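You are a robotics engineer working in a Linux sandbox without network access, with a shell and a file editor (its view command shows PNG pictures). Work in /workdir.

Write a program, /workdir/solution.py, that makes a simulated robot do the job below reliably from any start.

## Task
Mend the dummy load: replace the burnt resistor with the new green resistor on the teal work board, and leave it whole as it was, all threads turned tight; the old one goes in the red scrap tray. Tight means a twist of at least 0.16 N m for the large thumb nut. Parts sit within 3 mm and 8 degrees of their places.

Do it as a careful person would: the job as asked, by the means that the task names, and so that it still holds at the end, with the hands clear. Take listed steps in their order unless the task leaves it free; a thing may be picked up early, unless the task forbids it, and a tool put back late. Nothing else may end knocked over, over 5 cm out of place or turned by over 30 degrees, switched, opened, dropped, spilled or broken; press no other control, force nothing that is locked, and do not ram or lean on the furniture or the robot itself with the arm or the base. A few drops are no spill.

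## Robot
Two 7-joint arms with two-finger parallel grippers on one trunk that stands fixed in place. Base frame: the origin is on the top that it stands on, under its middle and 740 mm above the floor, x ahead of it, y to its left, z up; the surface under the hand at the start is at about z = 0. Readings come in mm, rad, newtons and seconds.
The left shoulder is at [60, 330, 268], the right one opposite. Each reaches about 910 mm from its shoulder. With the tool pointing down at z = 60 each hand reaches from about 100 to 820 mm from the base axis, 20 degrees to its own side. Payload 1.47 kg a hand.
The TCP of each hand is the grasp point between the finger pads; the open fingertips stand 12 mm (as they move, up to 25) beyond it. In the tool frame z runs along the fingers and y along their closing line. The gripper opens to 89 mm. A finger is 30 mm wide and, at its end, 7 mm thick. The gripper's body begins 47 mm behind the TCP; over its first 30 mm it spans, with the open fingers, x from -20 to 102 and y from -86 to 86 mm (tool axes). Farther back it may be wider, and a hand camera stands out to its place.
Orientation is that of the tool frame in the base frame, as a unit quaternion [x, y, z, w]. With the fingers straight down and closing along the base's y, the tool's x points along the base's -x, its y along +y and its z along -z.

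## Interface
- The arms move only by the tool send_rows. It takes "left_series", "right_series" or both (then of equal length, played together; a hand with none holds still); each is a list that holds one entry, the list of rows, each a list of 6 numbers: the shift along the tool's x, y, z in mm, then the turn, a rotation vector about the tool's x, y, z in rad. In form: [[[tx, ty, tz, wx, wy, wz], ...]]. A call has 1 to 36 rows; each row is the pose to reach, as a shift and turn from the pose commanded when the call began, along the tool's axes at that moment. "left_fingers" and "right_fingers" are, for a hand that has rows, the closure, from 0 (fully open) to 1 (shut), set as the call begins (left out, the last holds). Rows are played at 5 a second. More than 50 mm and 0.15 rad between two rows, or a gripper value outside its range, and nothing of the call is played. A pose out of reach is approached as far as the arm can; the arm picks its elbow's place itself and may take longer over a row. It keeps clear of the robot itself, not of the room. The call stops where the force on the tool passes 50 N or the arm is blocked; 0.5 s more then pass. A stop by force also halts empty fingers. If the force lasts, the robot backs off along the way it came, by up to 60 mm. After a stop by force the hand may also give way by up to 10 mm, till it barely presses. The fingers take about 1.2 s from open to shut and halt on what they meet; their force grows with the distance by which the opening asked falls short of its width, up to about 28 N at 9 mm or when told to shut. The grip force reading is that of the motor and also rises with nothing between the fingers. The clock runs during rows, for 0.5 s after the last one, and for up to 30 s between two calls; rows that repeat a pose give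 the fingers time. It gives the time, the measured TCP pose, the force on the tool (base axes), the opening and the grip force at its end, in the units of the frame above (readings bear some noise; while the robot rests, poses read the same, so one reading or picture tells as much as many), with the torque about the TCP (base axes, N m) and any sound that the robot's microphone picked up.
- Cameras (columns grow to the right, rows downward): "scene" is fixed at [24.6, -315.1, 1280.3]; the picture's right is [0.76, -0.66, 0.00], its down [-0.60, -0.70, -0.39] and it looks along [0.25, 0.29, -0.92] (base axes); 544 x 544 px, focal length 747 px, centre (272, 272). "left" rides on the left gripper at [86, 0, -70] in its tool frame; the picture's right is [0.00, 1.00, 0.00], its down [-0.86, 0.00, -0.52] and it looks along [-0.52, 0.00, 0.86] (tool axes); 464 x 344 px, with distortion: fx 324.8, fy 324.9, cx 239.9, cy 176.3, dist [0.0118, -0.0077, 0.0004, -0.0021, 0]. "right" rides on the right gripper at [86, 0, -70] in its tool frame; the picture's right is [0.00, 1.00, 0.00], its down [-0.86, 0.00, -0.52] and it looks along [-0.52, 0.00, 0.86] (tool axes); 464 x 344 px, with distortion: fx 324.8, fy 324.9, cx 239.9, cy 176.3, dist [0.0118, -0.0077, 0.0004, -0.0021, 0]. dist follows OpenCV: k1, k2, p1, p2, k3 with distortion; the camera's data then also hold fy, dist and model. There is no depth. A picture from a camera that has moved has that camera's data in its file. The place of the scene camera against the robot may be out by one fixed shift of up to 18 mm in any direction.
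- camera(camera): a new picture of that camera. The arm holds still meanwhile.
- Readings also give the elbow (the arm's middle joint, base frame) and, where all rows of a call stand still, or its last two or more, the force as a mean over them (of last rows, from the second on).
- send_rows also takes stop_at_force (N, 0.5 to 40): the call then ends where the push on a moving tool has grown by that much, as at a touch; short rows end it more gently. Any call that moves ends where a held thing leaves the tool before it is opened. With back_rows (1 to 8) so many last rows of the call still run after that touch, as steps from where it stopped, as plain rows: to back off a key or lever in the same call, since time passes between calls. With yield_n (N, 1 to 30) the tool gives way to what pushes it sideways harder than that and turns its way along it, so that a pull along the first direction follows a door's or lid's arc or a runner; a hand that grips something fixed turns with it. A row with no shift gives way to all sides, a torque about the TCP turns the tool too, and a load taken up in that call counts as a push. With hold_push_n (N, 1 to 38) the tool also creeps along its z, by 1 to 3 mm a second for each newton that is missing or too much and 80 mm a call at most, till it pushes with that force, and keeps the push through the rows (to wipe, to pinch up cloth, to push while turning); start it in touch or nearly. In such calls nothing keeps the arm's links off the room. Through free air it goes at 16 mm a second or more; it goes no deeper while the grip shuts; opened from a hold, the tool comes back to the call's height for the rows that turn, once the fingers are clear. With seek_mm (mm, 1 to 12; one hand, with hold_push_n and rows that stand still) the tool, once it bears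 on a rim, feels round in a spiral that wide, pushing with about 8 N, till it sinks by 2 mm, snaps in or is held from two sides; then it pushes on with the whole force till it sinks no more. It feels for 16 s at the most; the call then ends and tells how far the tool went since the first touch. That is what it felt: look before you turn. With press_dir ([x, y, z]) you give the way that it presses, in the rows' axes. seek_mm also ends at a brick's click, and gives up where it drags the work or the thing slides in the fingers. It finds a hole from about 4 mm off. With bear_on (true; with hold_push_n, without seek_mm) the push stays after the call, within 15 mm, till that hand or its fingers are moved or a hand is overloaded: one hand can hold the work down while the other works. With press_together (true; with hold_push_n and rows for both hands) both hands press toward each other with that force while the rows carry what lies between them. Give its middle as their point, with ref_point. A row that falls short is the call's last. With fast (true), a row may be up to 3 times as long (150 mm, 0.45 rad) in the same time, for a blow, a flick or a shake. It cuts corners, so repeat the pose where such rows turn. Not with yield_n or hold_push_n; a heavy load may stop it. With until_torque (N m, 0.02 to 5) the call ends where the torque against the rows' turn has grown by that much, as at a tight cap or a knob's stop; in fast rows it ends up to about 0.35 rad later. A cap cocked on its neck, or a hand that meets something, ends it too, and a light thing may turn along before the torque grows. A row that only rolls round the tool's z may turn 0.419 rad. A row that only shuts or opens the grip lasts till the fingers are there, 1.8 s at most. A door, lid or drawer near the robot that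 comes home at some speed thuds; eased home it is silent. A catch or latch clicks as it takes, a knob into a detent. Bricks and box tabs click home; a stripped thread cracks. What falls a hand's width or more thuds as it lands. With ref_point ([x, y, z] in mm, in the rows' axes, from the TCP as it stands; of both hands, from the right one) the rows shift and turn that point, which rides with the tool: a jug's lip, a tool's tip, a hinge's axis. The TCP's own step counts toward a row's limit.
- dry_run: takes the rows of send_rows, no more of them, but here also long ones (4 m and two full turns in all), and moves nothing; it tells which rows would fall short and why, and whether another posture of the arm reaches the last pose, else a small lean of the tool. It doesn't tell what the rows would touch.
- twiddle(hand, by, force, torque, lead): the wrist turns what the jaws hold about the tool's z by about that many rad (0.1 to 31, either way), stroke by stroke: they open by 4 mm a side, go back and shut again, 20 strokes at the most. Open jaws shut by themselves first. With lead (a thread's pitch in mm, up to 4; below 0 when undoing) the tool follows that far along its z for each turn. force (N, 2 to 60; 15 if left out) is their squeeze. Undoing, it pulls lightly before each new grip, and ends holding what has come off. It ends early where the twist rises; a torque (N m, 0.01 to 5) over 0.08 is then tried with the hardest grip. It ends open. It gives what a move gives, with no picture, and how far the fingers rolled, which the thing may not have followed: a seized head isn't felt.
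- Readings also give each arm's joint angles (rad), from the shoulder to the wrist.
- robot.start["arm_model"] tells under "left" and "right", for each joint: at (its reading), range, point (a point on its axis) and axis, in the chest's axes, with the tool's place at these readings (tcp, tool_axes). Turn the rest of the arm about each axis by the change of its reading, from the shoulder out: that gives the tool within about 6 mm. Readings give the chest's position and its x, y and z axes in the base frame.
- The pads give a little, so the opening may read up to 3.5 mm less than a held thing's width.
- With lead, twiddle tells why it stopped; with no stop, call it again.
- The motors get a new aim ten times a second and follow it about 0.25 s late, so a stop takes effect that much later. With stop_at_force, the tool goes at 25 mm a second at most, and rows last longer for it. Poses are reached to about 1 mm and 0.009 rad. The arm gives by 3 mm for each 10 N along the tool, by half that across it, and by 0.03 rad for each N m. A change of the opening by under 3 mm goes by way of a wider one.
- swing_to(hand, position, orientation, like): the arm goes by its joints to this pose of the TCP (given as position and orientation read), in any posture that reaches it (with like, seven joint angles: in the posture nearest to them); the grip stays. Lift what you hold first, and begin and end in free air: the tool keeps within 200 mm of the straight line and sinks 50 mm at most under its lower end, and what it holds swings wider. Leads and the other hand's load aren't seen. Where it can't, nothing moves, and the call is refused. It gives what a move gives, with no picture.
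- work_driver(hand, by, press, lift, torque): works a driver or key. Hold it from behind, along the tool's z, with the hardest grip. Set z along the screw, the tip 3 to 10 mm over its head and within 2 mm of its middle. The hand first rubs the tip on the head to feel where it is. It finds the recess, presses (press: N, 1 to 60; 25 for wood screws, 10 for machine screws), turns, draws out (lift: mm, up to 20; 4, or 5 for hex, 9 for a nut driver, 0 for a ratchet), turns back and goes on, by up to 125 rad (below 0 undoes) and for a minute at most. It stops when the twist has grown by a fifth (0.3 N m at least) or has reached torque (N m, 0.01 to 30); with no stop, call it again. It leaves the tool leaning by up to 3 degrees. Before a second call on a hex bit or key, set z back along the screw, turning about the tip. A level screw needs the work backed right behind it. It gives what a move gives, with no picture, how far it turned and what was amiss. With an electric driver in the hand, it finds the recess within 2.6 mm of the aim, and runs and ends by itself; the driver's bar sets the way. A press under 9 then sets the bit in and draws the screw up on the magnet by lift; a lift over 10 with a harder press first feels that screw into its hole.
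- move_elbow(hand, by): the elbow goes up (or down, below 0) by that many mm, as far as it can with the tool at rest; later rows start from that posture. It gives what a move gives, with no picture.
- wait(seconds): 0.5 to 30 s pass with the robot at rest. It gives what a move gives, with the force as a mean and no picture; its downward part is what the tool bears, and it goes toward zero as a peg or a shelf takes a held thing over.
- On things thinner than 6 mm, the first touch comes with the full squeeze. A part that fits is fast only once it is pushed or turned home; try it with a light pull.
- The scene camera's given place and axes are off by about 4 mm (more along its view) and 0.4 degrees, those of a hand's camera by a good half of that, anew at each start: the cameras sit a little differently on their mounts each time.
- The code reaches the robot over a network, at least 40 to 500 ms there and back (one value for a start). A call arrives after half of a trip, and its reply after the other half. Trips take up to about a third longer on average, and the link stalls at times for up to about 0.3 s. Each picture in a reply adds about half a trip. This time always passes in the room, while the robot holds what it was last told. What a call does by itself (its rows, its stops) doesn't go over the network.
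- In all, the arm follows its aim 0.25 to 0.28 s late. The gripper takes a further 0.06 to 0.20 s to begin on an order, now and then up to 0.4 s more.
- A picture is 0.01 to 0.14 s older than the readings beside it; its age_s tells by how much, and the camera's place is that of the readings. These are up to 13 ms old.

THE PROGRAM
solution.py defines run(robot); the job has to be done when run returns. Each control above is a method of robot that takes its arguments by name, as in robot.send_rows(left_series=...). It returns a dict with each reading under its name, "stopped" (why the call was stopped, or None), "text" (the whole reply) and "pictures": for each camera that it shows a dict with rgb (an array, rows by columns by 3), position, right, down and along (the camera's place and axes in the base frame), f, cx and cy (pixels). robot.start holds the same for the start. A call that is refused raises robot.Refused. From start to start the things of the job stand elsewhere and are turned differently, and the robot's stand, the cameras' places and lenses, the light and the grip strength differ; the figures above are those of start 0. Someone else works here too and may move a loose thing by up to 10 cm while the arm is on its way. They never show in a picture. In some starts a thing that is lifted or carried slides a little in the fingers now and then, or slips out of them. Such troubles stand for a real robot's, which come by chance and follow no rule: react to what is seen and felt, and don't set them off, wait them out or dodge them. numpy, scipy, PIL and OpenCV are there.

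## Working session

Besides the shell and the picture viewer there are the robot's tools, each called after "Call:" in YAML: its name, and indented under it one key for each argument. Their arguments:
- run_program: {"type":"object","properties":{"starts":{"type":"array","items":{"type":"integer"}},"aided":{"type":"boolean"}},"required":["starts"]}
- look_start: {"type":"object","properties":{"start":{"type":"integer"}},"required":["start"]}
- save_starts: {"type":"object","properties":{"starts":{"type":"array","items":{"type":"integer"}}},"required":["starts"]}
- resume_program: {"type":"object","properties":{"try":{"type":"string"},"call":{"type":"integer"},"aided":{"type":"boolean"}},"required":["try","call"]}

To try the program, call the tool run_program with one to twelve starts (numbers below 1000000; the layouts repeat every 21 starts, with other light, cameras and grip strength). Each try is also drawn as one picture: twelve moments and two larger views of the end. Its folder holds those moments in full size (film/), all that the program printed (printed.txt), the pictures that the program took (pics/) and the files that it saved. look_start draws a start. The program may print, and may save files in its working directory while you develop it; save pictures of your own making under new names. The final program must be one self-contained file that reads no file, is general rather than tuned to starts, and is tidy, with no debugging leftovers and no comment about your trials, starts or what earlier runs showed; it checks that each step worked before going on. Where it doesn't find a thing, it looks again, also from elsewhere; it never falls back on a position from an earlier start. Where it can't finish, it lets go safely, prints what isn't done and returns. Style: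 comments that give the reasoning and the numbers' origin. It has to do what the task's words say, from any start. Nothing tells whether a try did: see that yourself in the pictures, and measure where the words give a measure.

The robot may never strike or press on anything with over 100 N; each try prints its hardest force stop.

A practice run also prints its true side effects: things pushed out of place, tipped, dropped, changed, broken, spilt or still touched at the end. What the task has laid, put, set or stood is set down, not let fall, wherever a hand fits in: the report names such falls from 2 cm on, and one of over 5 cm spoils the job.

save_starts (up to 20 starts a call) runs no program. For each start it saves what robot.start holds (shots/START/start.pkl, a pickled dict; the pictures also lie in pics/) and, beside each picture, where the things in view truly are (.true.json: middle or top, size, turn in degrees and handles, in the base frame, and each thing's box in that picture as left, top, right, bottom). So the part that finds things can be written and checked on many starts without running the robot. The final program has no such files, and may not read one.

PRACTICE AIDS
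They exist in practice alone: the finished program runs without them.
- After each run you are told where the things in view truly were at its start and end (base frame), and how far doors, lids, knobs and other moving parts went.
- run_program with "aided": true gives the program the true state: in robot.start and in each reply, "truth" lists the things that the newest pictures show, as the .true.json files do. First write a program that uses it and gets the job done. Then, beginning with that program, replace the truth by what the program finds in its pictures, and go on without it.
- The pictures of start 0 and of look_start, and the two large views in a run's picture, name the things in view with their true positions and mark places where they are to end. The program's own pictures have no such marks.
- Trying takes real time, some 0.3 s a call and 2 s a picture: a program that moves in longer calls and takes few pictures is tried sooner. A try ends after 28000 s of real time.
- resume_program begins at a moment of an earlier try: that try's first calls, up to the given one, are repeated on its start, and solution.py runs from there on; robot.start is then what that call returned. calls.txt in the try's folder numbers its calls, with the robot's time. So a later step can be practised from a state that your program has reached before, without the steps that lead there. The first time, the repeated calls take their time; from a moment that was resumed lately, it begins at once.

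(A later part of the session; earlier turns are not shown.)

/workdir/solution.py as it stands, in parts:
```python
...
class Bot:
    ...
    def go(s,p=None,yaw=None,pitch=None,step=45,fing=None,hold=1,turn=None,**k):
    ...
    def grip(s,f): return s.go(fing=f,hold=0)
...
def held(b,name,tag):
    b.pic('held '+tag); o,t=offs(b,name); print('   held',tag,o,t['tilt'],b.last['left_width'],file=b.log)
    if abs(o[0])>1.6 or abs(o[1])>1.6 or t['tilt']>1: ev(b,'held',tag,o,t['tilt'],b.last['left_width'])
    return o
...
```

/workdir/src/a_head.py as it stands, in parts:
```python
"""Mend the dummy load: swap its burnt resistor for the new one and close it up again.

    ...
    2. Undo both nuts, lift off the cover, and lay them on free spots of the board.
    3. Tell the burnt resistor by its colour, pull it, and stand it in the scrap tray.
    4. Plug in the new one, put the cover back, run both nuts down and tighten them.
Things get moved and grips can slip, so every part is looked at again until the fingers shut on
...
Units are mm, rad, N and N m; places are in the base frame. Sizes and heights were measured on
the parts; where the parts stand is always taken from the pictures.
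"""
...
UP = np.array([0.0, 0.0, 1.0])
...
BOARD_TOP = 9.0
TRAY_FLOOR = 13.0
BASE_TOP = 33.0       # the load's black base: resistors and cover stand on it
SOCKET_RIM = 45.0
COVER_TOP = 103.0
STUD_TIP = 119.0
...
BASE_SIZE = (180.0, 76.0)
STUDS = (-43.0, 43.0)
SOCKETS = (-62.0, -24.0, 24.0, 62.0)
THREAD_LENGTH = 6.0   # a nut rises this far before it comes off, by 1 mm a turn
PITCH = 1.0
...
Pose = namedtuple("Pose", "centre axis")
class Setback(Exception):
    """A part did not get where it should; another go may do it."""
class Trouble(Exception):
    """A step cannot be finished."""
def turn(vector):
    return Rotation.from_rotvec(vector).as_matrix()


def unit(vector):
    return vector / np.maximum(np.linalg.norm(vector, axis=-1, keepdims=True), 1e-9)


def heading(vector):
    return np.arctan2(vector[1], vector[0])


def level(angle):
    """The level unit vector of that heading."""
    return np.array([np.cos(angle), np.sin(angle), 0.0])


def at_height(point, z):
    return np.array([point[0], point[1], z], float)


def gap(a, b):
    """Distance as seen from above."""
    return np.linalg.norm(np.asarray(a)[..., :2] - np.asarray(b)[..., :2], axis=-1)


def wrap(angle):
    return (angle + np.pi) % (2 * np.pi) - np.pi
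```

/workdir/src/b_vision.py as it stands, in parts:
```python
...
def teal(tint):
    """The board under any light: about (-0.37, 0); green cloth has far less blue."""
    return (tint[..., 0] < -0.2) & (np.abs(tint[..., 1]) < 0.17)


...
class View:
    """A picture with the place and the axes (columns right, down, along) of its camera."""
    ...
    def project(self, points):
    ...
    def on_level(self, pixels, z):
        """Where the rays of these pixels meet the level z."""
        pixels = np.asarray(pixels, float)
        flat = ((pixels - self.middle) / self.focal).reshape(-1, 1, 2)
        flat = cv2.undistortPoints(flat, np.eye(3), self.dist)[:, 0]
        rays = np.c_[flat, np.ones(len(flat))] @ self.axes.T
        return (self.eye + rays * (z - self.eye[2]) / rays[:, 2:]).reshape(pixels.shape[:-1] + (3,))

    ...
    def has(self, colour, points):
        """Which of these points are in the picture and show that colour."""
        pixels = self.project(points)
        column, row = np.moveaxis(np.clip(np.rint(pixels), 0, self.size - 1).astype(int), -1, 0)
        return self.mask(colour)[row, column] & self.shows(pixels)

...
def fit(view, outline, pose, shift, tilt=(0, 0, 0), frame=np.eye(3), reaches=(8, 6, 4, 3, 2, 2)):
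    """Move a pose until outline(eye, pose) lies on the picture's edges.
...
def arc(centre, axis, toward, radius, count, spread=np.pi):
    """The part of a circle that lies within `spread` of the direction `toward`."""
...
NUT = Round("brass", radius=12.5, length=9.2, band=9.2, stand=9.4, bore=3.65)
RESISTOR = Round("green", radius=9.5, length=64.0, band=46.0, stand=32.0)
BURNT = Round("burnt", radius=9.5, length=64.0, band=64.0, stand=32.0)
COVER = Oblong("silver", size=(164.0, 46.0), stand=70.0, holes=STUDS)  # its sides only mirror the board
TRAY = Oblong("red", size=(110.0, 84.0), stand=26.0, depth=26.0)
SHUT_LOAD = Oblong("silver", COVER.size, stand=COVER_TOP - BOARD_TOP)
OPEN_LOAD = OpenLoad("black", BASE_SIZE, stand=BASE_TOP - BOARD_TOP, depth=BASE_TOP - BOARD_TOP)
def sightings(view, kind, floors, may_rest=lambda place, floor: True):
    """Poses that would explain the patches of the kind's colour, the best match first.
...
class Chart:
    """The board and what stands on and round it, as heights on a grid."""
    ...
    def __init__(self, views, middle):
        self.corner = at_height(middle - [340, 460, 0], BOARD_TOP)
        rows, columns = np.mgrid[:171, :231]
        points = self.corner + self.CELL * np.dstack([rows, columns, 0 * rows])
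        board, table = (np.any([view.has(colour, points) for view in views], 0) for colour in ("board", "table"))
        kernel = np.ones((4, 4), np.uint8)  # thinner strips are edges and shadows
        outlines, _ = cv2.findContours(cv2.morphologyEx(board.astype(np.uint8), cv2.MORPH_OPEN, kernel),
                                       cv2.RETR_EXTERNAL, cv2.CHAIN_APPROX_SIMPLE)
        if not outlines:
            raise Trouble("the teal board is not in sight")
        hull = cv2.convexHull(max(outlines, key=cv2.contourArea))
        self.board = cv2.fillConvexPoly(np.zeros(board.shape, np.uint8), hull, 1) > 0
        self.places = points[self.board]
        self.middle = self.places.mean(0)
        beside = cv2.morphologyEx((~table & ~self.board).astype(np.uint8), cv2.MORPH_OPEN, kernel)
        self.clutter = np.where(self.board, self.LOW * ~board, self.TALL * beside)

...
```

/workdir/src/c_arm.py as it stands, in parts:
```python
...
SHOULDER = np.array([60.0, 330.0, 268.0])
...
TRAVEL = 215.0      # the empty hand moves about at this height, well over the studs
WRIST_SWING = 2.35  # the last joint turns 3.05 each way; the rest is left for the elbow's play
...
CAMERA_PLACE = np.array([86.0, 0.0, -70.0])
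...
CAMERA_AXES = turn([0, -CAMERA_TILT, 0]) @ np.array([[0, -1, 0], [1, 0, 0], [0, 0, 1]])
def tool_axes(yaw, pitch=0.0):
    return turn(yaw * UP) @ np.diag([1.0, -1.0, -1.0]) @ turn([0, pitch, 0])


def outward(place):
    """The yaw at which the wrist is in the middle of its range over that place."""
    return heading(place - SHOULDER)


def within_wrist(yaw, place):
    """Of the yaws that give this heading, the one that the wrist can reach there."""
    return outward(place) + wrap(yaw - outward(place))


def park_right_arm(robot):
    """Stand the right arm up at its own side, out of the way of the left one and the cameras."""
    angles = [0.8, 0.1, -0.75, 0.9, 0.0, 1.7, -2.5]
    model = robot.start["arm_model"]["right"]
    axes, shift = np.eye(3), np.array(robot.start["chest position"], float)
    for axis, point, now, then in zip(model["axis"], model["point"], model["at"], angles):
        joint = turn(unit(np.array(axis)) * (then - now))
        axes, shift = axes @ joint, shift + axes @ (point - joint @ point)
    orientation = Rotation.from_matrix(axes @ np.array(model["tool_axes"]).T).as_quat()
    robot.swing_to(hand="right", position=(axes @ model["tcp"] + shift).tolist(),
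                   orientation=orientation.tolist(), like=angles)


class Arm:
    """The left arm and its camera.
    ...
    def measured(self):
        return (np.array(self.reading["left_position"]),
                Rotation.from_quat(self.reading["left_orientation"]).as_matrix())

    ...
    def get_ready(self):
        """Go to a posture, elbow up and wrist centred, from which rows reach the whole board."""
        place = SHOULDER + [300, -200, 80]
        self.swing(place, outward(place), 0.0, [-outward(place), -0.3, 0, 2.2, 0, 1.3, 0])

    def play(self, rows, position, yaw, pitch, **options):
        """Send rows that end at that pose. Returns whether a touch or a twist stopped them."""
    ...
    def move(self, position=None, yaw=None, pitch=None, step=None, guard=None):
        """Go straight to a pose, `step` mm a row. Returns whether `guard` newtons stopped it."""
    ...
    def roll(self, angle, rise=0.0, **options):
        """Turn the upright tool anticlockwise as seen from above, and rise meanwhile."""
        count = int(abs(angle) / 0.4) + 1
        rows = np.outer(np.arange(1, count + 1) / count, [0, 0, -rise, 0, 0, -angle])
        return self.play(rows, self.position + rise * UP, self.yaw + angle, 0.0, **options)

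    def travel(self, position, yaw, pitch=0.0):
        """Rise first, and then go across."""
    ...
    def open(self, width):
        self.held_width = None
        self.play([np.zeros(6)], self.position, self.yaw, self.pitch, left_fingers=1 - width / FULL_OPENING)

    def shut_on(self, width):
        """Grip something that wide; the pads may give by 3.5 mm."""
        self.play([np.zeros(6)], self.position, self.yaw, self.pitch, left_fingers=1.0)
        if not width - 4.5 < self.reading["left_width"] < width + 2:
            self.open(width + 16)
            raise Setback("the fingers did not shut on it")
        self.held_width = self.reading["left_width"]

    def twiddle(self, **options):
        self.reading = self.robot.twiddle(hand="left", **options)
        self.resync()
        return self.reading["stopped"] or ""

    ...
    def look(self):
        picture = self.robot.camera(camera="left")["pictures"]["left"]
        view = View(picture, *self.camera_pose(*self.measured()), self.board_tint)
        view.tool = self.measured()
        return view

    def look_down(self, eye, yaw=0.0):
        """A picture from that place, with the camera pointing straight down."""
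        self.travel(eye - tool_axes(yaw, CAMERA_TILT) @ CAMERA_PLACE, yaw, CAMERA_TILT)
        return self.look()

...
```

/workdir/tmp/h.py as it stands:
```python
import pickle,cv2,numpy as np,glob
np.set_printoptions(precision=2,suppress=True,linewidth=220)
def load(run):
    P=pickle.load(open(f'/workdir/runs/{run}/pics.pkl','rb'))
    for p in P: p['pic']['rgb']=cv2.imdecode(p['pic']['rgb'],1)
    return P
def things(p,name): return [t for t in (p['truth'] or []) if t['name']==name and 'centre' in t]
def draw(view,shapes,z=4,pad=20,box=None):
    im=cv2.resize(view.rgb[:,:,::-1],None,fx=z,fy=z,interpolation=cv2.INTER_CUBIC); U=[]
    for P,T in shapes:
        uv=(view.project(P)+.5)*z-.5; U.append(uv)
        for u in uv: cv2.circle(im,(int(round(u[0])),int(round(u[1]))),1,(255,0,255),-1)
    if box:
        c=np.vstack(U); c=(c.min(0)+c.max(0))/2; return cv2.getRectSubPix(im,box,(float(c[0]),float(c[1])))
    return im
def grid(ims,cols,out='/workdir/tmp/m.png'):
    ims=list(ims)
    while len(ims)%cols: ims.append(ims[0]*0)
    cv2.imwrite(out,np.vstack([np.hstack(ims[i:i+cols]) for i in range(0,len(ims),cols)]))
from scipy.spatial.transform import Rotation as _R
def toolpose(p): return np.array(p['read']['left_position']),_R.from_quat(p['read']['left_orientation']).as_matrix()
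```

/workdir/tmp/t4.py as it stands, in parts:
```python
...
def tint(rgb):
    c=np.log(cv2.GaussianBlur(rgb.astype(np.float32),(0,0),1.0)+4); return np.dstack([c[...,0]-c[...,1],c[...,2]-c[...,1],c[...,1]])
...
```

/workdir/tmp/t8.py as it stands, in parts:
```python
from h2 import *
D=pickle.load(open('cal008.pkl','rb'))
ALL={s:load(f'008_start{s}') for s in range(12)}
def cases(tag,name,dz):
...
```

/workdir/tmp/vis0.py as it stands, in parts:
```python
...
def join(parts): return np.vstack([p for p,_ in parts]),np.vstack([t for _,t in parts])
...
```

```bash
cd /workdir/src; cat > d_bench.py <<'EOF'


# ---------------------------------------------------------------------------------------------
# The bench: where the parts are, and where there is room
# ---------------------------------------------------------------------------------------------

NUT_HOME = COVER_TOP + NUT.stand          # height of a nut's middle when it is screwed down,
NUT_LOOSE = NUT_HOME + THREAD_LENGTH      # and when it only rests on the start of the thread
FINGER_REACH = 25.0                       # of the tips beyond the TCP, at the most
LOOKOUT = 450.0                           # from this height the camera sees the board's whole depth


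class Part:
    """A thing of the job. `sure` is the share of its outline that a close look must confirm.

    It is gripped across `width`, with the TCP `grip` mm above its pose's centre.
    """

    def __init__(self, name, kind, sure, width=0.0, grip=0.0):
        self.name, self.kind, self.sure, self.width, self.grip = name, kind, sure, width, grip
        self.opening = width + 22
        self.pose = None  # as last seen

    def lying(self):
        return isinstance(self.kind, Round) and abs(self.pose.axis[2]) < 0.7

    def block(self):
        """(pose, plan size, top) of a box round it."""
        kind, (centre, axis) = self.kind, self.pose
        if isinstance(kind, Oblong):
            return self.pose, kind.size, centre[2]
        if self.lying():
            return self.pose, (kind.length, 2 * kind.radius), centre[2] + kind.radius
        return Pose(centre, level(0)), (2 * kind.radius,) * 2, centre[2] + kind.length / 2


def covers(pose, size, place):
    offset = (place - pose.centre) @ turn(heading(pose.axis) * UP)
    return bool(np.all(np.abs(offset[:2]) < np.array(size) / 2))


def hand_boxes(opening):
    """((back, front, half width), underside over the TCP) of tips, fingers, body and wrist."""
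    return [((-15, 15, opening / 2 + 10), -FINGER_REACH), ((-17, 17, opening / 2 + 32), -8),
            ((-20, 102, 86), 47), ((-50, 102, 86), 77)]


class Bench:
    """Finds the parts with the hand camera and keeps track of them."""

    def __init__(self, arm):
        self.arm = arm
        self.load = Part("dummy load", SHUT_LOAD, sure=0.45)
        self.tray = Part("scrap tray", TRAY, sure=0.35)
        self.cover = Part("cover", COVER, sure=0.7, width=46, grip=1)
        self.nuts = [Part(f"{which} nut", NUT, sure=0.5, width=25, grip=18) for which in ("first", "second")]
        self.new = Part("new resistor", RESISTOR, sure=0.45, width=19, grip=35)
        self.burnt = Part("burnt resistor", BURNT, sure=0.3, width=19, grip=35)
        self.socket = None  # the burnt resistor's, as an offset along the load
        self.chart = None

    # Places on the load

    def on_load(self, offset, z):
        return at_height(self.load.pose.centre + offset * self.load.pose.axis, z)

    def seat(self, socket):
        return Pose(self.on_load(socket, BASE_TOP + RESISTOR.stand), UP)

    def in_socket(self, part):
        return (part in (self.new, self.burnt) and self.socket is not None and part.pose is not None
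                and np.linalg.norm(part.pose.centre - self.seat(self.socket).centre) < 6)

    def stud_at(self, place):
        """The stud that a nut at this place must be on, if any."""
        on_top = place[2] > COVER_TOP
        return next((stud for stud in STUDS if on_top and gap(self.on_load(stud, 0), place) < 10), None)

    def occupant(self, view, socket):
        """RESISTOR, BURNT or None: a good one shows its green side, the burnt one a brown cap."""
        seat = self.seat(socket)
        if view.match(RESISTOR, seat) > 0.45:
            return RESISTOR
        cap = arc(seat.centre + RESISTOR.stand * UP, UP, level(0), 5.0, 12)[0]
        return BURNT if view.has("brown", cap).mean() > 0.5 else None

    # The first look round

    def survey(self, scene):
        """Chart the board, find the load, the tray and the new resistor, and calibrate."""
        middle = self.board_in(scene)
        for _ in range(3):
            views = [self.arm.look_down(eye) for eye in self.lookouts(middle)[:3]]
            board = np.vstack([view.tint[teal(view.tint)] for view in views])
            if not len(board):
                middle = self.board_in(self.arm.robot.camera(camera="scene")["pictures"]["scene"])
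                continue
            self.arm.board_tint = np.median(board, 0)
            for view in views:
                view.board_tint = self.arm.board_tint
            self.chart = Chart(views, middle)
            if gap(self.chart.middle, middle) < 60:
                break
            middle = self.chart.middle
        if self.chart is None:
            raise Trouble("the teal board is not in sight")
        self.pick_out(self.load, views)
        self.calibrate(views)
        for part in (self.tray, self.new):
            self.pick_out(part, views)

    def board_in(self, scene):
        """The board's middle by the scene camera, which is good to some cm; else below the hand."""
        view = View(scene, np.array(scene["position"], float),
                    np.array([scene["right"], scene["down"], scene["along"]], float).T)
        mask = cv2.morphologyEx(teal(view.tint).astype(np.uint8), cv2.MORPH_OPEN, np.ones((5, 5), np.uint8))
        if np.count_nonzero(mask) < 1000:
            return at_height(self.arm.position, BOARD_TOP)
        points = view.on_level(np.argwhere(mask)[:, ::-1], BOARD_TOP)
        return np.percentile(points, [2, 98], axis=0).mean(0)  # the arms hide some of it

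    @staticmethod
    def lookouts(middle):
        """Camera places; the first three see past the fingers to every spot on the board."""
        shifts = [(-20, 150), (-20, 0), (-20, -150), (120, -230), (120, 0), (120, 230), (-90, 80), (-90, -200)]
        return [at_height(middle[:2] + shift, LOOKOUT) for shift in shifts]

    def pick_out(self, part, views):
        found = [entry for view in views for entry in self.candidates(part, view)]
        if found:
            self.note(part, max(found, key=lambda entry: entry[0])[1])
        else:
            self.find(part)

    def calibrate(self, views):
        """See both nuts from far, near and four sides: that fixes camera and load to 0.4 mm."""
        for _ in range(2):
            views = views + [self.arm.look_down(self.on_load(0, STUD_TIP + 200))]
            for yaw in np.linspace(1, -1, 4) * WRIST_SWING:
                self.arm.move(self.on_load(0, 175), outward(self.load.pose.centre) + yaw, 0.0)
                views.append(self.arm.look())
            marks = []
            for view in views:
                for guess in sightings(view, NUT, [COVER_TOP]):
                    stud = self.stud_at(guess.centre)
                    if stud is not None and guess.axis[2] > 0.7:
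                        pose, support = fit(view, NUT.outline, guess, (3, 3, 0))
                        if support > 0.6:
                            marks.append((view, STUDS.index(stud), view.project(pose.centre)))
            if len(marks) >= 9:
                break
            views = []
            self.find(self.load)
        else:
            raise Trouble("the two thumb nuts are not to be seen on the load")
        spots = self.arm.calibrate(marks, np.array([self.on_load(stud, NUT_HOME) for stud in STUDS]))
        self.load.pose = Pose(at_height(spots.mean(0), COVER_TOP), unit(spots[1] - spots[0]))
        self.cover.pose = self.load.pose
        for nut, spot in zip(self.nuts, spots):
            nut.pose = Pose(spot, UP)

    # Finding a part

    def floor_under(self, part, place):
        """Height of what would bear the part there; None among the clutter beside the board."""
        if part is self.tray:
            return BOARD_TOP
        if part is not self.load:
            if part is not self.cover and self.load.kind is SHUT_LOAD and covers(self.load.pose, COVER.size, place):
                return COVER_TOP
            if covers(self.load.pose, BASE_SIZE, place):
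                return BASE_TOP
            if self.tray.pose and covers(self.tray.pose, TRAY.size, place):
                return TRAY_FLOOR
        cell = self.chart.cell(place)
        return BOARD_TOP if self.chart.board[cell] else None if self.chart.clutter[cell] else 0.0

    def twins(self, part):
        """Middles of the things that look just like the part."""
        if part in self.nuts:
            return [nut.pose.centre for nut in self.nuts if nut is not part and nut.pose]
        if part is self.new and self.socket is not None:
            return [self.seat(socket).centre for socket in SOCKETS if socket != self.socket]
        return []

    def candidates(self, part, view, guesses=()):
        """(score, pose, support) for each place where the view may show the part, best first."""
        def may_rest(place, floor):
            sight = unit(place - view.eye)
            return floor == self.floor_under(part, place) and all(
                np.linalg.norm(np.cross(twin - view.eye, sight)) > 12 for twin in self.twins(part))

        floors = (0.0, BOARD_TOP, TRAY_FLOOR, BASE_TOP, COVER_TOP)
        found = []
        for guess in [*guesses, *sightings(view, part.kind, floors, may_rest)[:4]]:
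            pose, support = fit(view, part.kind.outline, guess, (4, 4, 0), (0, 0, 3))
            match = view.match(part.kind, pose)
            if match > 0.45:
                found.append((match * support, pose, support))
        return sorted(found, key=lambda entry: -entry[0])

    def note(self, part, pose):
        """Keep the pose. An oblong thing looks the same both ways round, so keep its sense."""
        if isinstance(part.kind, Oblong):
            sense = part.pose.axis if part.pose else level(outward(pose.centre))
            pose = Pose(pose.centre, pose.axis * (1 if pose.axis @ sense >= 0 else -1))
            if part is self.load and part.kind is SHUT_LOAD and part.pose and gap(part.pose.centre, pose.centre) < 2:
                return  # within the cover's play on its studs: the load itself has not moved
        part.pose = pose

    def recognise(self, part, view):
        """Update the part's pose from a close look, if that shows it beyond doubt."""
        guesses = [part.pose]
        stud = self.stud_at(part.pose.centre) if part in self.nuts else None
        if stud is not None:
            guesses = [Pose(self.on_load(stud, z), UP) for z in (NUT_HOME, NUT_LOOSE)]
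        found = self.candidates(part, view, guesses)
        if not found or found[0][2] < part.sure:
            return False
        pose = found[0][1]
        stud = self.stud_at(pose.centre) if part in self.nuts else None
        if stud is not None:  # its height is where the line of sight to it passes the stud
            sight, axis = pose.centre - view.eye, self.on_load(stud, 0)
            share = (axis - view.eye)[:2] @ sight[:2] / (sight[:2] @ sight[:2])
            pose = Pose(at_height(axis, np.clip(view.eye[2] + share * sight[2], NUT_HOME, NUT_LOOSE)), UP)
        self.note(part, pose)
        return True

    def stays(self, part):
        """Whether a new look shows the part where it was thought to be."""
        before = part.pose
        return (self.recognise(part, self.arm.look()) and np.linalg.norm(part.pose.centre - before.centre) < 4
                and abs(part.pose.axis @ before.axis) > np.cos(0.06))

    def confirm(self, part):
        """Look at the part from right above it. Returns the view if it is there."""
        for _ in range(3):
            before = part.pose.centre
            # The load is seen from its side, where its resistors do not hide each other.
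            yaw = (nearest_yaw(heading(part.pose.axis) + np.pi / 2, before) if part is self.load
                   else self.grasp_yaw(part))
            self.arm.travel(at_height(before, max(TRAVEL, self.arm.position[2] * bool(self.arm.held_width))), yaw)
            view = self.arm.look()
            if not self.recognise(part, view):
                return None
            if gap(before, part.pose.centre) < 15:
                return view
        return None

    def find(self, part):
        """Look where the part was, then at the load, then all over. Returns the view of it."""
        if part.pose and not self.in_socket(part) and (view := self.confirm(part)):
            return view
        last = part.pose
        if isinstance(part.kind, Round):  # it may be in the load, or have been moved with it
            view = self.find(self.load)
            if self.socket is not None and self.occupant(view, self.socket) is part.kind:
                part.pose = self.seat(self.socket)
                return view
        nearby = [at_height(last.centre, 330)] if last else []
        for eye in nearby + self.lookouts(self.chart.middle):
            for _, pose, _ in self.candidates(part, self.arm.look_down(eye))[:3]:
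                self.note(part, pose)
                if view := self.confirm(part):
                    return view
                part.pose = last
        raise Trouble(f"the {part.name} is nowhere to be seen")

    # Room for the hand

    def room(self, part, places, yaws, footprint=None):
        """Room round the hand, holding the part at each yaw and place, and round its footprint."""
        others = [other for other in (self.tray, self.cover, self.new, self.burnt, *self.nuts)
                  if other is not part and other.pose]
        # The load's plug stands out 16 mm at one end.
        blocks = [(self.load.pose, (BASE_SIZE[0] + 32, BASE_SIZE[1]), BASE_TOP), (self.load.pose, COVER.size, STUD_TIP)]
        heights = self.chart.heights(blocks + [other.block() for other in others])
        tcp = places[0, 2] + part.grip
        rooms = [self.chart.room(heights > tcp + underside - 4, box, places, yaws)
                 for box, underside in hand_boxes(part.opening)]
        if footprint:
            rooms.append(self.chart.room((heights > 0) | ~self.chart.board, footprint, places, yaws))
        return np.min(rooms, 0)

    def grasp_yaw(self, part):
        centre, axis = part.pose
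        if part is self.cover:
            return within_wrist(heading(axis), centre)
        if part is self.tray or self.in_socket(part):  # in the load the fingers only fit across the row
            return nearest_yaw(heading(axis if part is self.tray else self.load.pose.axis), centre)
        if self.stud_at(centre) is not None:
            return outward(centre)
        turns = np.linspace(-1, 1, 25) * WRIST_SWING
        if part.lying():
            turns = wrap(heading(axis) - outward(centre) + np.array([0, np.pi]))
        room = self.room(part, centre[None], outward(centre) + turns)[:, 0]
        return outward(centre) + turns[np.argmax(np.minimum(room, 25) - 3 * np.abs(turns))]

    def free_spot(self, part):
        """(middle, yaw) to lay the part at: roomy, in easy reach, and not far from the load."""
        places = self.chart.places[::3] + part.kind.stand * UP
        places = places[(gap(places, SHOULDER) > 280) & (gap(places, SHOULDER) < 600)]
        yaws = heading(self.load.pose.axis) + np.pi / 2 * np.arange(4)
        length, width = part.kind.size if part is self.cover else (2 * part.kind.radius,) * 2
        room = self.room(part, places, yaws, (-length / 2, length / 2, width / 2))
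        turns = np.abs(wrap(yaws[:, None] - heading((places - SHOULDER).T)))
        score = np.minimum(room, 32) - 0.04 * gap(places, self.load.pose.centre) - turns - 99 * (turns > WRIST_SWING)
        which, where = np.unravel_index(np.argmax(score), score.shape)
        if room[which, where] < 3:
            raise Trouble(f"there is no room on the board for the {part.name}")
        return places[where], within_wrist(yaws[which], places[where])
EOF
cat > e_job.py <<'EOF'


# ---------------------------------------------------------------------------------------------
# The job
# ---------------------------------------------------------------------------------------------

TRIES = 5
CARRY = 150.0                # underside of a carried part: it clears the studs even if it slides
STROKE = 2 * WRIST_SWING     # of the wrist, on a nut
STROKE_RISE = PITCH * STROKE / (2 * np.pi)
STROKE_OPENING = 36.0
TIGHT = 0.35                 # twice the 0.16 N m asked for, as the wrist's reading is noisy
# Sockets, holes and nuts have about 1 mm of play. After a miss the aim is moved round by this.
NUDGES = [(0, 0), (0, 0), (1.2, 0), (-1.2, 0), (0, 1.2), (0, -1.2), (1.5, 1.5), (-1.5, 1.5), (-1.5, -1.5), (1.5, -1.5)]


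class Job:
    def __init__(self, robot):
        self.robot = robot
        self.arm = Arm(robot)
        self.bench = Bench(self.arm)
        self.held = None  # the part last gripped,
        self.grip = None  # and its pose in the tool frame

    def steps(self):
        bench = self.bench
        return [
            ("find the parts", self.look_round),
            ("take off the first nut", lambda: self.bring(bench.nuts[0], self.lay_down)),
            ("take off the second nut", lambda: self.bring(bench.nuts[1], self.lay_down)),
            ("take off the cover", self.take_off_cover),
            ("put the burnt resistor in the scrap tray", self.scrap_burnt),
            ("plug in the new resistor", lambda: self.bring(bench.new, self.plug_in)),
            ("put the cover back", lambda: self.bring(bench.cover, self.put_cover_on)),
            ("screw on and tighten the first nut", lambda: self.bring(bench.nuts[0], self.screw_on)),
            ("screw on and tighten the second nut", lambda: self.bring(bench.nuts[1], self.screw_on)),
            ("check the finished work", self.check_result),
        ]

    # Taking and putting

    def bring(self, part, put):
        """Pick the part up and put(part) it; after any setback find it again and start over."""
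        for _ in range(TRIES):
            try:
                if self.arm.held_width:  # it would not go in: take it and the load afresh
                    self.lay_down(part)
                    self.bench.find(self.bench.load)
                self.pick_up(part)
                put(part)
                return
            except Setback as setback:
                print(f"The {part.name}: {setback}. Trying again.")
        raise Trouble(f"the {part.name} did not get there in {TRIES} tries")

    def reach_for(self, part):
        """Bring the open fingers round the part, watching on the way down that it stays put."""
        arm, bench = self.arm, self.bench
        for _ in range(TRIES):
            arm.travel(at_height(arm.position, max(arm.position[2], TRAVEL)), arm.yaw, arm.pitch)
            arm.open(part.opening)
            bench.find(part)
            yaw = bench.grasp_yaw(part)
            arm.travel(at_height(part.pose.centre, TRAVEL), yaw)
            # First stop: the fingertips 12 mm over its top.
            over = part.block()[2] + 12 + FINGER_REACH - part.pose.centre[2]
            for height in (over, part.grip):
                if arm.move(part.pose.centre + height * UP, guard=6):
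                    break
                # One in a socket is placed by the load, and is hard to see among its neighbours.
                if not bench.in_socket(part) and not bench.stays(part):
                    break
            else:
                return
        raise Setback("the fingers could not get round it")

    def pick_up(self, part):
        self.reach_for(part)
        self.held = part
        if part in self.bench.nuts and self.bench.stud_at(part.pose.centre) is not None:
            self.unscrew(part)
        else:
            self.arm.shut_on(part.width)
        position, axes = self.arm.measured()
        self.grip = Pose(axes.T @ (part.pose.centre - position), axes.T @ part.pose.axis)
        start = self.arm.position
        if self.arm.move(start + 25 * UP, guard=15):
            self.arm.move(start, guard=4)
            self.arm.open(part.opening)
            raise Setback("it is caught on something")
        self.carry(part, start, self.arm.yaw)

    def carry(self, part, place, yaw):
        self.arm.travel(at_height(place, CARRY + part.kind.stand + self.grip.centre[2]), yaw)

    def measure_grip(self, part):
        """See how the part sits in the fingers now; it may have slid down in them."""
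        view = self.arm.look()
        position, axes = view.tool
        centre, axis = position + axes @ self.grip.centre, axes @ self.grip.axis
        guess = max((Pose(centre - slide * UP, axis) for slide in np.arange(-9, 27, 1.5)),
                    key=lambda pose: view.match(part.kind, pose))
        pose, support = fit(view, part.kind.outline, guess, (1, 1, 3), (0, 0, 1), axes, (6, 4, 3, 2, 2))
        if support < part.sure:
            raise Setback("it sits askew in the fingers")
        self.grip = Pose(axes.T @ (pose.centre - position), axes.T @ pose.axis)

    def tcp_for(self, centre):
        """Where the TCP must be for the held part's middle to be there."""
        return centre - tool_axes(self.arm.yaw, self.arm.pitch) @ self.grip.centre

    def touch_down(self, part, centre):
        """Lower the part until it bears, and let go."""
        tcp = self.tcp_for(centre)
        if not (self.arm.move(tcp + 10 * UP, guard=4) or self.arm.move(tcp - 15 * UP, step=3, guard=3)):
            raise Setback("there was nothing under it")
        self.release(part, centre)

    def release(self, part, centre):
        self.arm.open(part.opening)
        part.pose = Pose(centre, level(self.arm.yaw) if part is self.bench.cover else UP)

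    def lay_down(self, part):
        centre, yaw = self.bench.free_spot(part)
        self.carry(part, centre, yaw)
        self.touch_down(part, centre)
        self.bench.find(part)
        if self.bench.floor_under(part, part.pose.centre) != BOARD_TOP:
            raise Setback("it did not stay on the board")

    def insert(self, part, centre, yaw, depth):
        """Lower the part into its seat, whose rim it meets `depth` mm before it is home."""
        self.carry(part, centre, yaw)
        self.measure_grip(part)
        for nudge in NUDGES:
            aim = centre + [*nudge, 0]
            if not self.arm.move(self.tcp_for(aim) + (depth + 6) * UP, guard=6):
                self.measure_grip(part)
            tcp = self.tcp_for(aim)
            if not (self.arm.move(tcp + (depth + 4) * UP, guard=6) or self.arm.move(tcp - 6 * UP, step=2.5, guard=3.5)):
                break
            short = self.arm.measured()[0][2] - tcp[2]
            if abs(short) < 4:
                return
            if short < 0:
                break
            self.arm.move(self.arm.position + 5 * UP)
        raise Setback("it would not go home")

    # The steps

    def look_round(self):
        park_right_arm(self.robot)
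        self.arm.get_ready()
        self.bench.survey(self.robot.start["pictures"]["scene"])

    def unscrew(self, nut):
        """Undo the nut between the open fingers, stroke by stroke, and end up holding it."""
        arm = self.arm
        arm.roll(outward(nut.pose.centre) - WRIST_SWING - arm.yaw)
        for _ in range(14):
            arm.shut_on(nut.width)
            arm.roll(STROKE, STROKE_RISE)
            nut.pose = Pose(nut.pose.centre + STROKE_RISE * UP, UP)
            if nut.pose.centre[2] > NUT_LOOSE - 0.5:  # it is off when a light pull lifts it
                start = arm.position
                if not arm.move(start + 4 * UP, step=0.5, guard=3):
                    nut.pose = Pose(nut.pose.centre + 4 * UP, UP)
                    return
                arm.move(start)
            arm.open(STROKE_OPENING)
            arm.roll(-STROKE)
        raise Setback("it does not come off its stud")

    def take_off_cover(self):
        bench = self.bench
        bench.find(bench.load)
        bench.cover.pose = bench.load.pose
        self.bring(bench.cover, self.open_load)

    def open_load(self, cover):
        load = self.bench.load
        load.kind, load.pose = OPEN_LOAD, Pose(at_height(load.pose.centre, BASE_TOP), load.pose.axis)
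        self.lay_down(cover)

    def scrap_burnt(self):
        bench = self.bench
        for _ in range(3):
            view = bench.find(bench.load)
            occupants = [bench.occupant(view, socket) for socket in SOCKETS]
            if occupants.count(RESISTOR) == len(SOCKETS) - 1 and BURNT in occupants:
                break
        else:
            raise Trouble("no single resistor in the load looks burnt")
        bench.socket = SOCKETS[occupants.index(BURNT)]
        bench.burnt.pose = bench.seat(bench.socket)
        self.bring(bench.burnt, self.put_in_tray)
        if bench.occupant(bench.find(bench.load), bench.socket) is not None:
            raise Trouble("the burnt resistor's socket is not empty")

    def put_in_tray(self, part):
        bench, tray = self.bench, self.bench.tray
        for _ in range(TRIES):
            bench.find(tray)
            centre = at_height(tray.pose.centre, TRAY_FLOOR + part.kind.stand)
            self.carry(part, centre, bench.grasp_yaw(tray))
            # A last look with the resistor's foot still well over the rim.
            if not self.arm.move(self.tcp_for(centre) + 45 * UP, guard=4) and bench.stays(tray):
                break
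        else:
            raise Setback("the tray does not stay put")
        self.touch_down(part, centre)
        self.confirm_in_tray(part)

    def confirm_in_tray(self, part):
        self.bench.find(self.bench.tray)
        self.bench.find(part)
        if self.bench.floor_under(part, part.pose.centre) != TRAY_FLOOR:
            raise Setback("it is not in the tray")

    def plug_in(self, part):
        bench = self.bench
        centre = bench.seat(bench.socket).centre
        self.insert(part, centre, nearest_yaw(heading(bench.load.pose.axis), centre), SOCKET_RIM - BASE_TOP)
        self.release(part, centre)
        bench.find(part)
        if not bench.in_socket(part):
            raise Setback("it is not in its socket")

    def put_cover_on(self, cover):
        bench, load = self.bench, self.bench.load
        centre = at_height(load.pose.centre, COVER_TOP)
        # Its top is 2 mm thick and goes over the studs.
        self.insert(cover, centre, within_wrist(heading(load.pose.axis), centre), STUD_TIP - COVER_TOP + 2)
        self.release(cover, centre)
        bench.find(cover)
        if np.linalg.norm(cover.pose.centre - centre) > 2.5:
            raise Setback("it does not sit on the load")
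        load.kind, load.pose = SHUT_LOAD, Pose(centre, load.pose.axis)

    def screw_on(self, nut):
        arm, bench = self.arm, self.bench
        centre = bench.on_load(STUDS[bench.nuts.index(nut)], NUT_LOOSE)
        middle = outward(centre)
        yaw = np.clip(arm.yaw, middle - WRIST_SWING, middle + WRIST_SWING)
        self.insert(nut, centre, yaw, STUD_TIP - (NUT_LOOSE - NUT.stand))
        # The stud holds it now. Grip it anew about the stud's axis and run it down.
        self.release(nut, centre)
        arm.move(centre + nut.grip * UP)
        for _ in range(12):
            arm.roll(middle + WRIST_SWING - arm.yaw)
            arm.shut_on(nut.width)
            sink = min(STROKE_RISE, arm.position[2] - NUT_HOME - nut.grip)
            snug = arm.roll(-STROKE, -sink, until_torque=0.1)
            arm.open(STROKE_OPENING)
            if snug:
                break
        else:
            raise Setback("its thread does not catch")
        arm.move(yaw=middle)
        if not any("torque asked for" in arm.twiddle(by=6, torque=TIGHT, lead=PITCH) for _ in range(3)):
            raise Setback("it does not get tight")
        nut.pose = Pose(at_height(centre, NUT_HOME), UP)
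        self.confirm_home(nut)

    def confirm_home(self, nut):
        self.bench.find(nut)
        if self.bench.stud_at(nut.pose.centre) is None or nut.pose.centre[2] > NUT_HOME + 2.5:
            raise Setback("it is not down on the cover")

    def check_result(self):
        bench = self.bench
        try:
            self.confirm_in_tray(bench.burnt)
        except Setback:
            self.bring(bench.burnt, self.put_in_tray)
        bench.find(bench.load)
        for nut in bench.nuts:
            self.confirm_home(nut)

    def stand_clear(self):
        """Set down anything still held, and take the hand away."""
        for _ in range(2):
            if self.arm.held_width:
                with contextlib.suppress(Setback, Trouble, self.robot.Refused):
                    self.lay_down(self.held)
        with contextlib.suppress(Setback, self.robot.Refused):
            if self.arm.held_width:  # no better place: let go wherever it first bears
                self.arm.move(at_height(self.arm.position, FINGER_REACH), guard=3)
                self.arm.open(self.held.opening)
            self.arm.move(at_height(self.arm.position, max(self.arm.position[2], TRAVEL + 60)))


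def run(robot):
    job = Job(robot)
    steps = job.steps()
    for number, (_, step) in enumerate(steps):
        try:
            step()
        except (Setback, Trouble, robot.Refused) as reason:
            print(f"Stopped: {reason}. Not done: " + "; ".join(name for name, _ in steps[number:]) + ".")
            break
    else:
        print("The dummy load is mended, and the burnt resistor is in the scrap tray.")
    job.stand_clear()
EOF
python3 - <<'EOF'
s=open('c_arm.py').read()
s=s.replace('''def park_right_arm(robot):''','''def nearest_yaw(line, place):
    """Of the two yaws along a line of that heading, the one that is easier on the wrist."""
    return outward(place) + wrap(2 * (line - outward(place))) / 2


def park_right_arm(robot):''')
open('c_arm.py','w').write(s)
EOF
cat > z_dev.py <<'EOF'


# ======== practice only: logging wrapper ========
import pickle, time, traceback
np.set_printoptions(precision=1, suppress=True, linewidth=250)
_run = run
LOG = None
SPY = None
def log(*a):
    print(*a, file=LOG, flush=True)
class Spy:
    def __init__(s, robot):
        s.r = robot; s.Refused = robot.Refused; s.start = robot.start; s.last = robot.start; s.pics = []; s.truth = robot.start.get('truth'); s.n = 0; s.hook = None
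    def __getattr__(s, name):
        def call(**k):
            if s.hook: k = s.hook(name, k) or k
            s.n += 1
            try: r = getattr(s.r, name)(**k)
            except s.Refused as e:
                log('REFUSED', name, e); raise
            if r.get('truth'): s.truth = r['truth']
            if name == 'camera':
                p = dict(r['pictures'][k['camera']]); p['rgb'] = cv2.imencode('.png', p['rgb'])[1]
                tag = '>'.join(f.name for f in traceback.extract_stack()[:-1] if f.name not in ('run', '<lambda>', 'look', 'bring', 'w', '<listcomp>', '<module>') and 'solution' in f.filename)
                s.pics.append(dict(tag=tag, pic=p, truth=r.get('truth'), read={a: v for a, v in s.last.items() if a.startswith('left') or a == 'time_s'}))
                log('PIC', len(s.pics) - 1, tag)
            elif 'left_position' in r:
                s.last = r
                o = {a: (round(b, 2) if isinstance(b, float) else b) for a, b in k.items() if 'series' not in a and a not in ('position', 'orientation', 'like')}
                R = Rotation.from_quat(r['left_orientation']).as_matrix()
                extra = [l for l in r['text'].split('\n') if not l.startswith(('right', 'chest', 'left_', 'time_s', 'left joints', 'stops so'))]
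                log('#%d t%.1f' % (s.n, r['time_s']), name, o, 'p', np.array(r['left_position']), 'yaw %.0f' % np.degrees(heading(R[:, 0])), 'q7 %.1f' % r['left_joint angles'][6], 'F', np.array(r['left_wrist_force']), 'Tz', r['left_wrist_torque'][2], 'w', r['left_width'], extra or '')
            return r
        return call
NAMES = {'nut': 'large thumb nut', 'cover': 'vented cover', 'new': 'green resistor', 'burnt': 'burnt resistor', 'tray': 'red scrap tray', 'load': 'dummy load base'}
def true_near(part, c):
    name = [v for k, v in NAMES.items() if k in part.name][0]
    T = [t for t in (SPY.truth or []) if t['name'] == name and 'centre' in t]
    if not T: return 'no truth'
    t = min(T, key=lambda t: gap(t['centre'], c)); dz = {'large thumb nut': 2.4, 'vented cover': 35, 'red scrap tray': 13}.get(name, 0)
    return 'err %s tilt %s' % (c - np.array(t['centre']) - dz * UP, t.get('tilt'))
def after(cls, name, note):
    f = getattr(cls, name)
    def w(self, *a, **k):
        try: r = f(self, *a, **k)
        except (Setback, Trouble) as e:
            log('  !!', name, repr(e)); raise
        note(self, r, *a); return r
    setattr(cls, name, w)
after(Bench, 'candidates', lambda b, r, part, *a: log('  cand', part.name, [('%.2f/%.2f' % (sc / max(su, 1e-6), su), p.centre.round(1).tolist(), p.axis.round(2).tolist()) for sc, p, su in r[:3]], true_near(part, r[0][1].centre) if r else ''))
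after(Bench, 'free_spot', lambda b, r, part: log('  spot', part.name, r[0], '%.0f' % np.degrees(r[1])))
after(Bench, 'calibrate', lambda b, r, v: log('  mount', b.arm.mount[:3], b.arm.mount[3:] * 1000, [true_near(n, n.pose.centre) for n in b.nuts]))
after(Job, 'measure_grip', lambda j, r, part: log('  grip', j.grip.centre, true_near(part, j.arm.measured()[0] + j.arm.measured()[1] @ j.grip.centre)))
for _n in ('pick_up', 'lay_down', 'insert', 'reach_for', 'put_in_tray', 'screw_on'):
    after(Job, _n, lambda j, r, part, *a, _n=_n: log('== t%.0f' % SPY.last['time_s'], _n, part.name))
_init = Job.__init__
def _i(self, robot):
    _init(self, robot); SPY.job = self
Job.__init__ = _i
def run(robot):
    global LOG, SPY
    LOG = open('log.txt', 'w'); SPY = Spy(robot); t0 = time.time()
    if 'inject' in globals(): inject(SPY)
    try: _run(SPY)
    except Exception as e:
        traceback.print_exc(file=LOG); print('CRASH', repr(e))
    finally:
        b = SPY.job.bench
        pickle.dump(SPY.pics, open('pics.pkl', 'wb')); pickle.dump((SPY.job.arm.mount, SPY.job.arm.board_tint, b.chart and vars(b.chart)), open('state.pkl', 'wb'))
        print('wall %.0f sim %.0f pics %d' % (time.time() - t0, SPY.last['time_s'], len(SPY.pics))); LOG.close()
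EOF
cat > ../build.sh <<'EOF'
#!/bin/bash
# build.sh [extra files in src]
cd /workdir/src; cat a_head.py b_vision.py c_arm.py d_bench.py e_job.py "$@" > ../solution.py; python3 -c "
import ast;ast.parse(open('/workdir/solution.py').read())" && wc -l ../solution.py
EOF
chmod +x ../build.sh; ../build.sh z_dev.py; python3 -m pyflakes ../solution.py 2>&1 | head
```

```text
1311 ../solution.py
python3.13: No module named pyflakes
```

```bash
cd /workdir/src; python3 - <<'EOF'
s=open('e_job.py').read()
s=s.replace("        arm.move(yaw=middle)\n","        arm.move(at_height(centre, NUT_HOME + nut.grip), middle)\n")
open('e_job.py','w').write(s)
EOF
cd ../tmp; cat > h3.py <<'EOF'
import sys; sys.path.insert(0,'/workdir/tmp')
from h import *
exec(''.join(open('/workdir/src/'+f).read() for f in 'a_head.py b_vision.py c_arm.py d_bench.py e_job.py'.split()))
def mkview(p,mount,bt):
    t,R=toolpose(p); v=View(p['pic'],t+R@(CAMERA_PLACE+mount[:3]),R@turn(mount[3:])@CAMERA_AXES,bt); v.tool=t,R; v.rgb=p["pic"]["rgb"]; return v
EOF
cat > t17.py <<'EOF'
from h3 import *
import time
D=pickle.load(open('cal008.pkl','rb')); ims=[]
for s in range(12):
    P=load(f'008_start{s}'); mount,bt=D[s]; mount=mount*[1,1,1,1e-3,1e-3,1e-3]
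    V=[mkview(p,mount,bt) for p in P[:2]]; c=np.array(things(P[2],'vented cover')[0]['centre'],float)
    b=Bench(None); b.chart=Chart(V,at_height(c+[10,0,0],9)); t0=time.time()
    b.pick_out(b.load,V); b.cover.pose=b.load.pose; out=[]
    for part in(b.tray,b.new):
        try: b.pick_out(part,V)
        except Exception as e: print(s,part.name,repr(e))
    t1=time.time()
    for part in(*b.nuts,b.cover):
        p,y=b.free_spot(part); part.pose=Pose(p,level(y) if part is b.cover else UP)
        L,W=part.kind.size if part is b.cover else (25,25)
        out.append(((p-c)[:2].round().tolist(),round(np.degrees(y)),b.room(part,p[None],[y],(-L/2,L/2,W/2))[0,0].round()))
    print(s,(b.chart.middle-c)[:2],(b.load.pose.centre-c)[:2],out,'%.1f %.1f'%(t1-t0,time.time()-t1), np.degrees(b.grasp_yaw(b.new)).round() if b.new.pose else '')
    H=b.chart.heights([o.block() for o in(b.tray,b.cover,b.new,*b.nuts,b.load) if o.pose])
    im=np.dstack([H*1.6,H*1.6+40*b.chart.board,H*1.6]).clip(0,255).astype(np.uint8)[::-1,::-1]
    ims.append(cv2.resize(im,None,fx=2,fy=2,interpolation=cv2.INTER_NEAREST))
grid(ims,4)
EOF
python3 t17.py
```

```text
0 [15.08  4.43] [-0.05  0.12] [([34.0, 168.0], 90, np.float32(32.0)), ([46.0, 228.0], -90, np.float32(32.0)), ([90.0, 116.0], -90, np.float32(17.0))] 0.1 1.3 -31.0
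1 [14.62  4.11] [-0.01  0.14] [([30.0, 200.0], 0, np.float32(32.0)), ([82.0, 192.0], 0, np.float32(24.0)), ([106.0, 0.0], -90, np.float32(16.0))] 0.1 1.1 -23.0
2 [14.16  5.06] [ 0.12 -0.06] [([2.0, 164.0], 90, np.float32(32.0)), ([78.0, 168.0], 90, np.float32(32.0)), ([98.0, -4.0], -90, np.float32(8.0))] 0.1 1.1 -29.0
3 [14.56  3.66] [-0.13  0.17] [([38.0, 220.0], -90, np.float32(32.0)), ([-90.0, -88.0], -180, np.float32(20.0)), ([94.0, 180.0], -90, np.float32(20.0))] 0.2 1.4 1.0
4 [14.83  4.64] [0.17 0.29] [([42.0, -160.0], -90, np.float32(32.0)), ([22.0, 168.0], 90, np.float32(32.0)), ([86.0, 124.0], -90, np.float32(24.0))] 0.1 1.0 22.0
5 [13.97  4.34] [-0.1   0.06] [([42.0, -160.0], -90, np.float32(32.0)), ([22.0, 168.0], 90, np.float32(32.0)), ([86.0, 124.0], -90, np.float32(22.0))] 0.1 1.0 63.0
6 [14.28  4.18] [ 0.42 -0.39] [([34.0, 196.0], 0, np.float32(32.0)), ([-38.0, 160.0], 90, np.float32(28.0)), ([94.0, 124.0], -90, np.float32(24.0))] 0.1 1.1 26.0
7 [16.22  4.05] [0.16 0.2 ] [([30.0, 200.0], 0, np.float32(32.0)), ([82.0, 192.0], 0, np.float32(24.0)), ([-90.0, 152.0], -90, np.float32(28.0))] 0.1 1.0 -167.0
8 new resistor AttributeError("'NoneType' object has no attribute 'travel'")
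8 [15.22  4.2 ] [0.08 0.28] [([42.0, -164.0], -90, np.float32(32.0)), ([34.0, 200.0], 0, np.float32(32.0)), ([90.0, 124.0], -90, np.float32(20.0))] 0.1 1.2 
9 [15.14  5.07] [0.19 0.18] [([46.0, -160.0], -90, np.float32(32.0)), ([26.0, 168.0], 90, np.float32(32.0)), ([94.0, 176.0], -90, np.float32(24.0))] 0.1 1.1 35.0
10 new resistor AttributeError("'NoneType' object has no attribute 'travel'")
10 [18.71 12.75] [0.04 0.31] [([22.0, 168.0], 90, np.float32(32.0)), ([54.0, -196.0], 0, np.float32(32.0)), ([90.0, 128.0], -90, np.float32(28.0))] 0.1 1.0 
11 [14.98  4.62] [-0.24  0.32] [([34.0, 216.0], -90, np.float32(32.0)), ([86.0, 184.0], 0, np.float32(20.0)), ([102.0, -88.0], -90, np.float32(16.0))] 0.1 1.1 -97.0<string>:428: RuntimeWarning: overflow encountered in multiply
```

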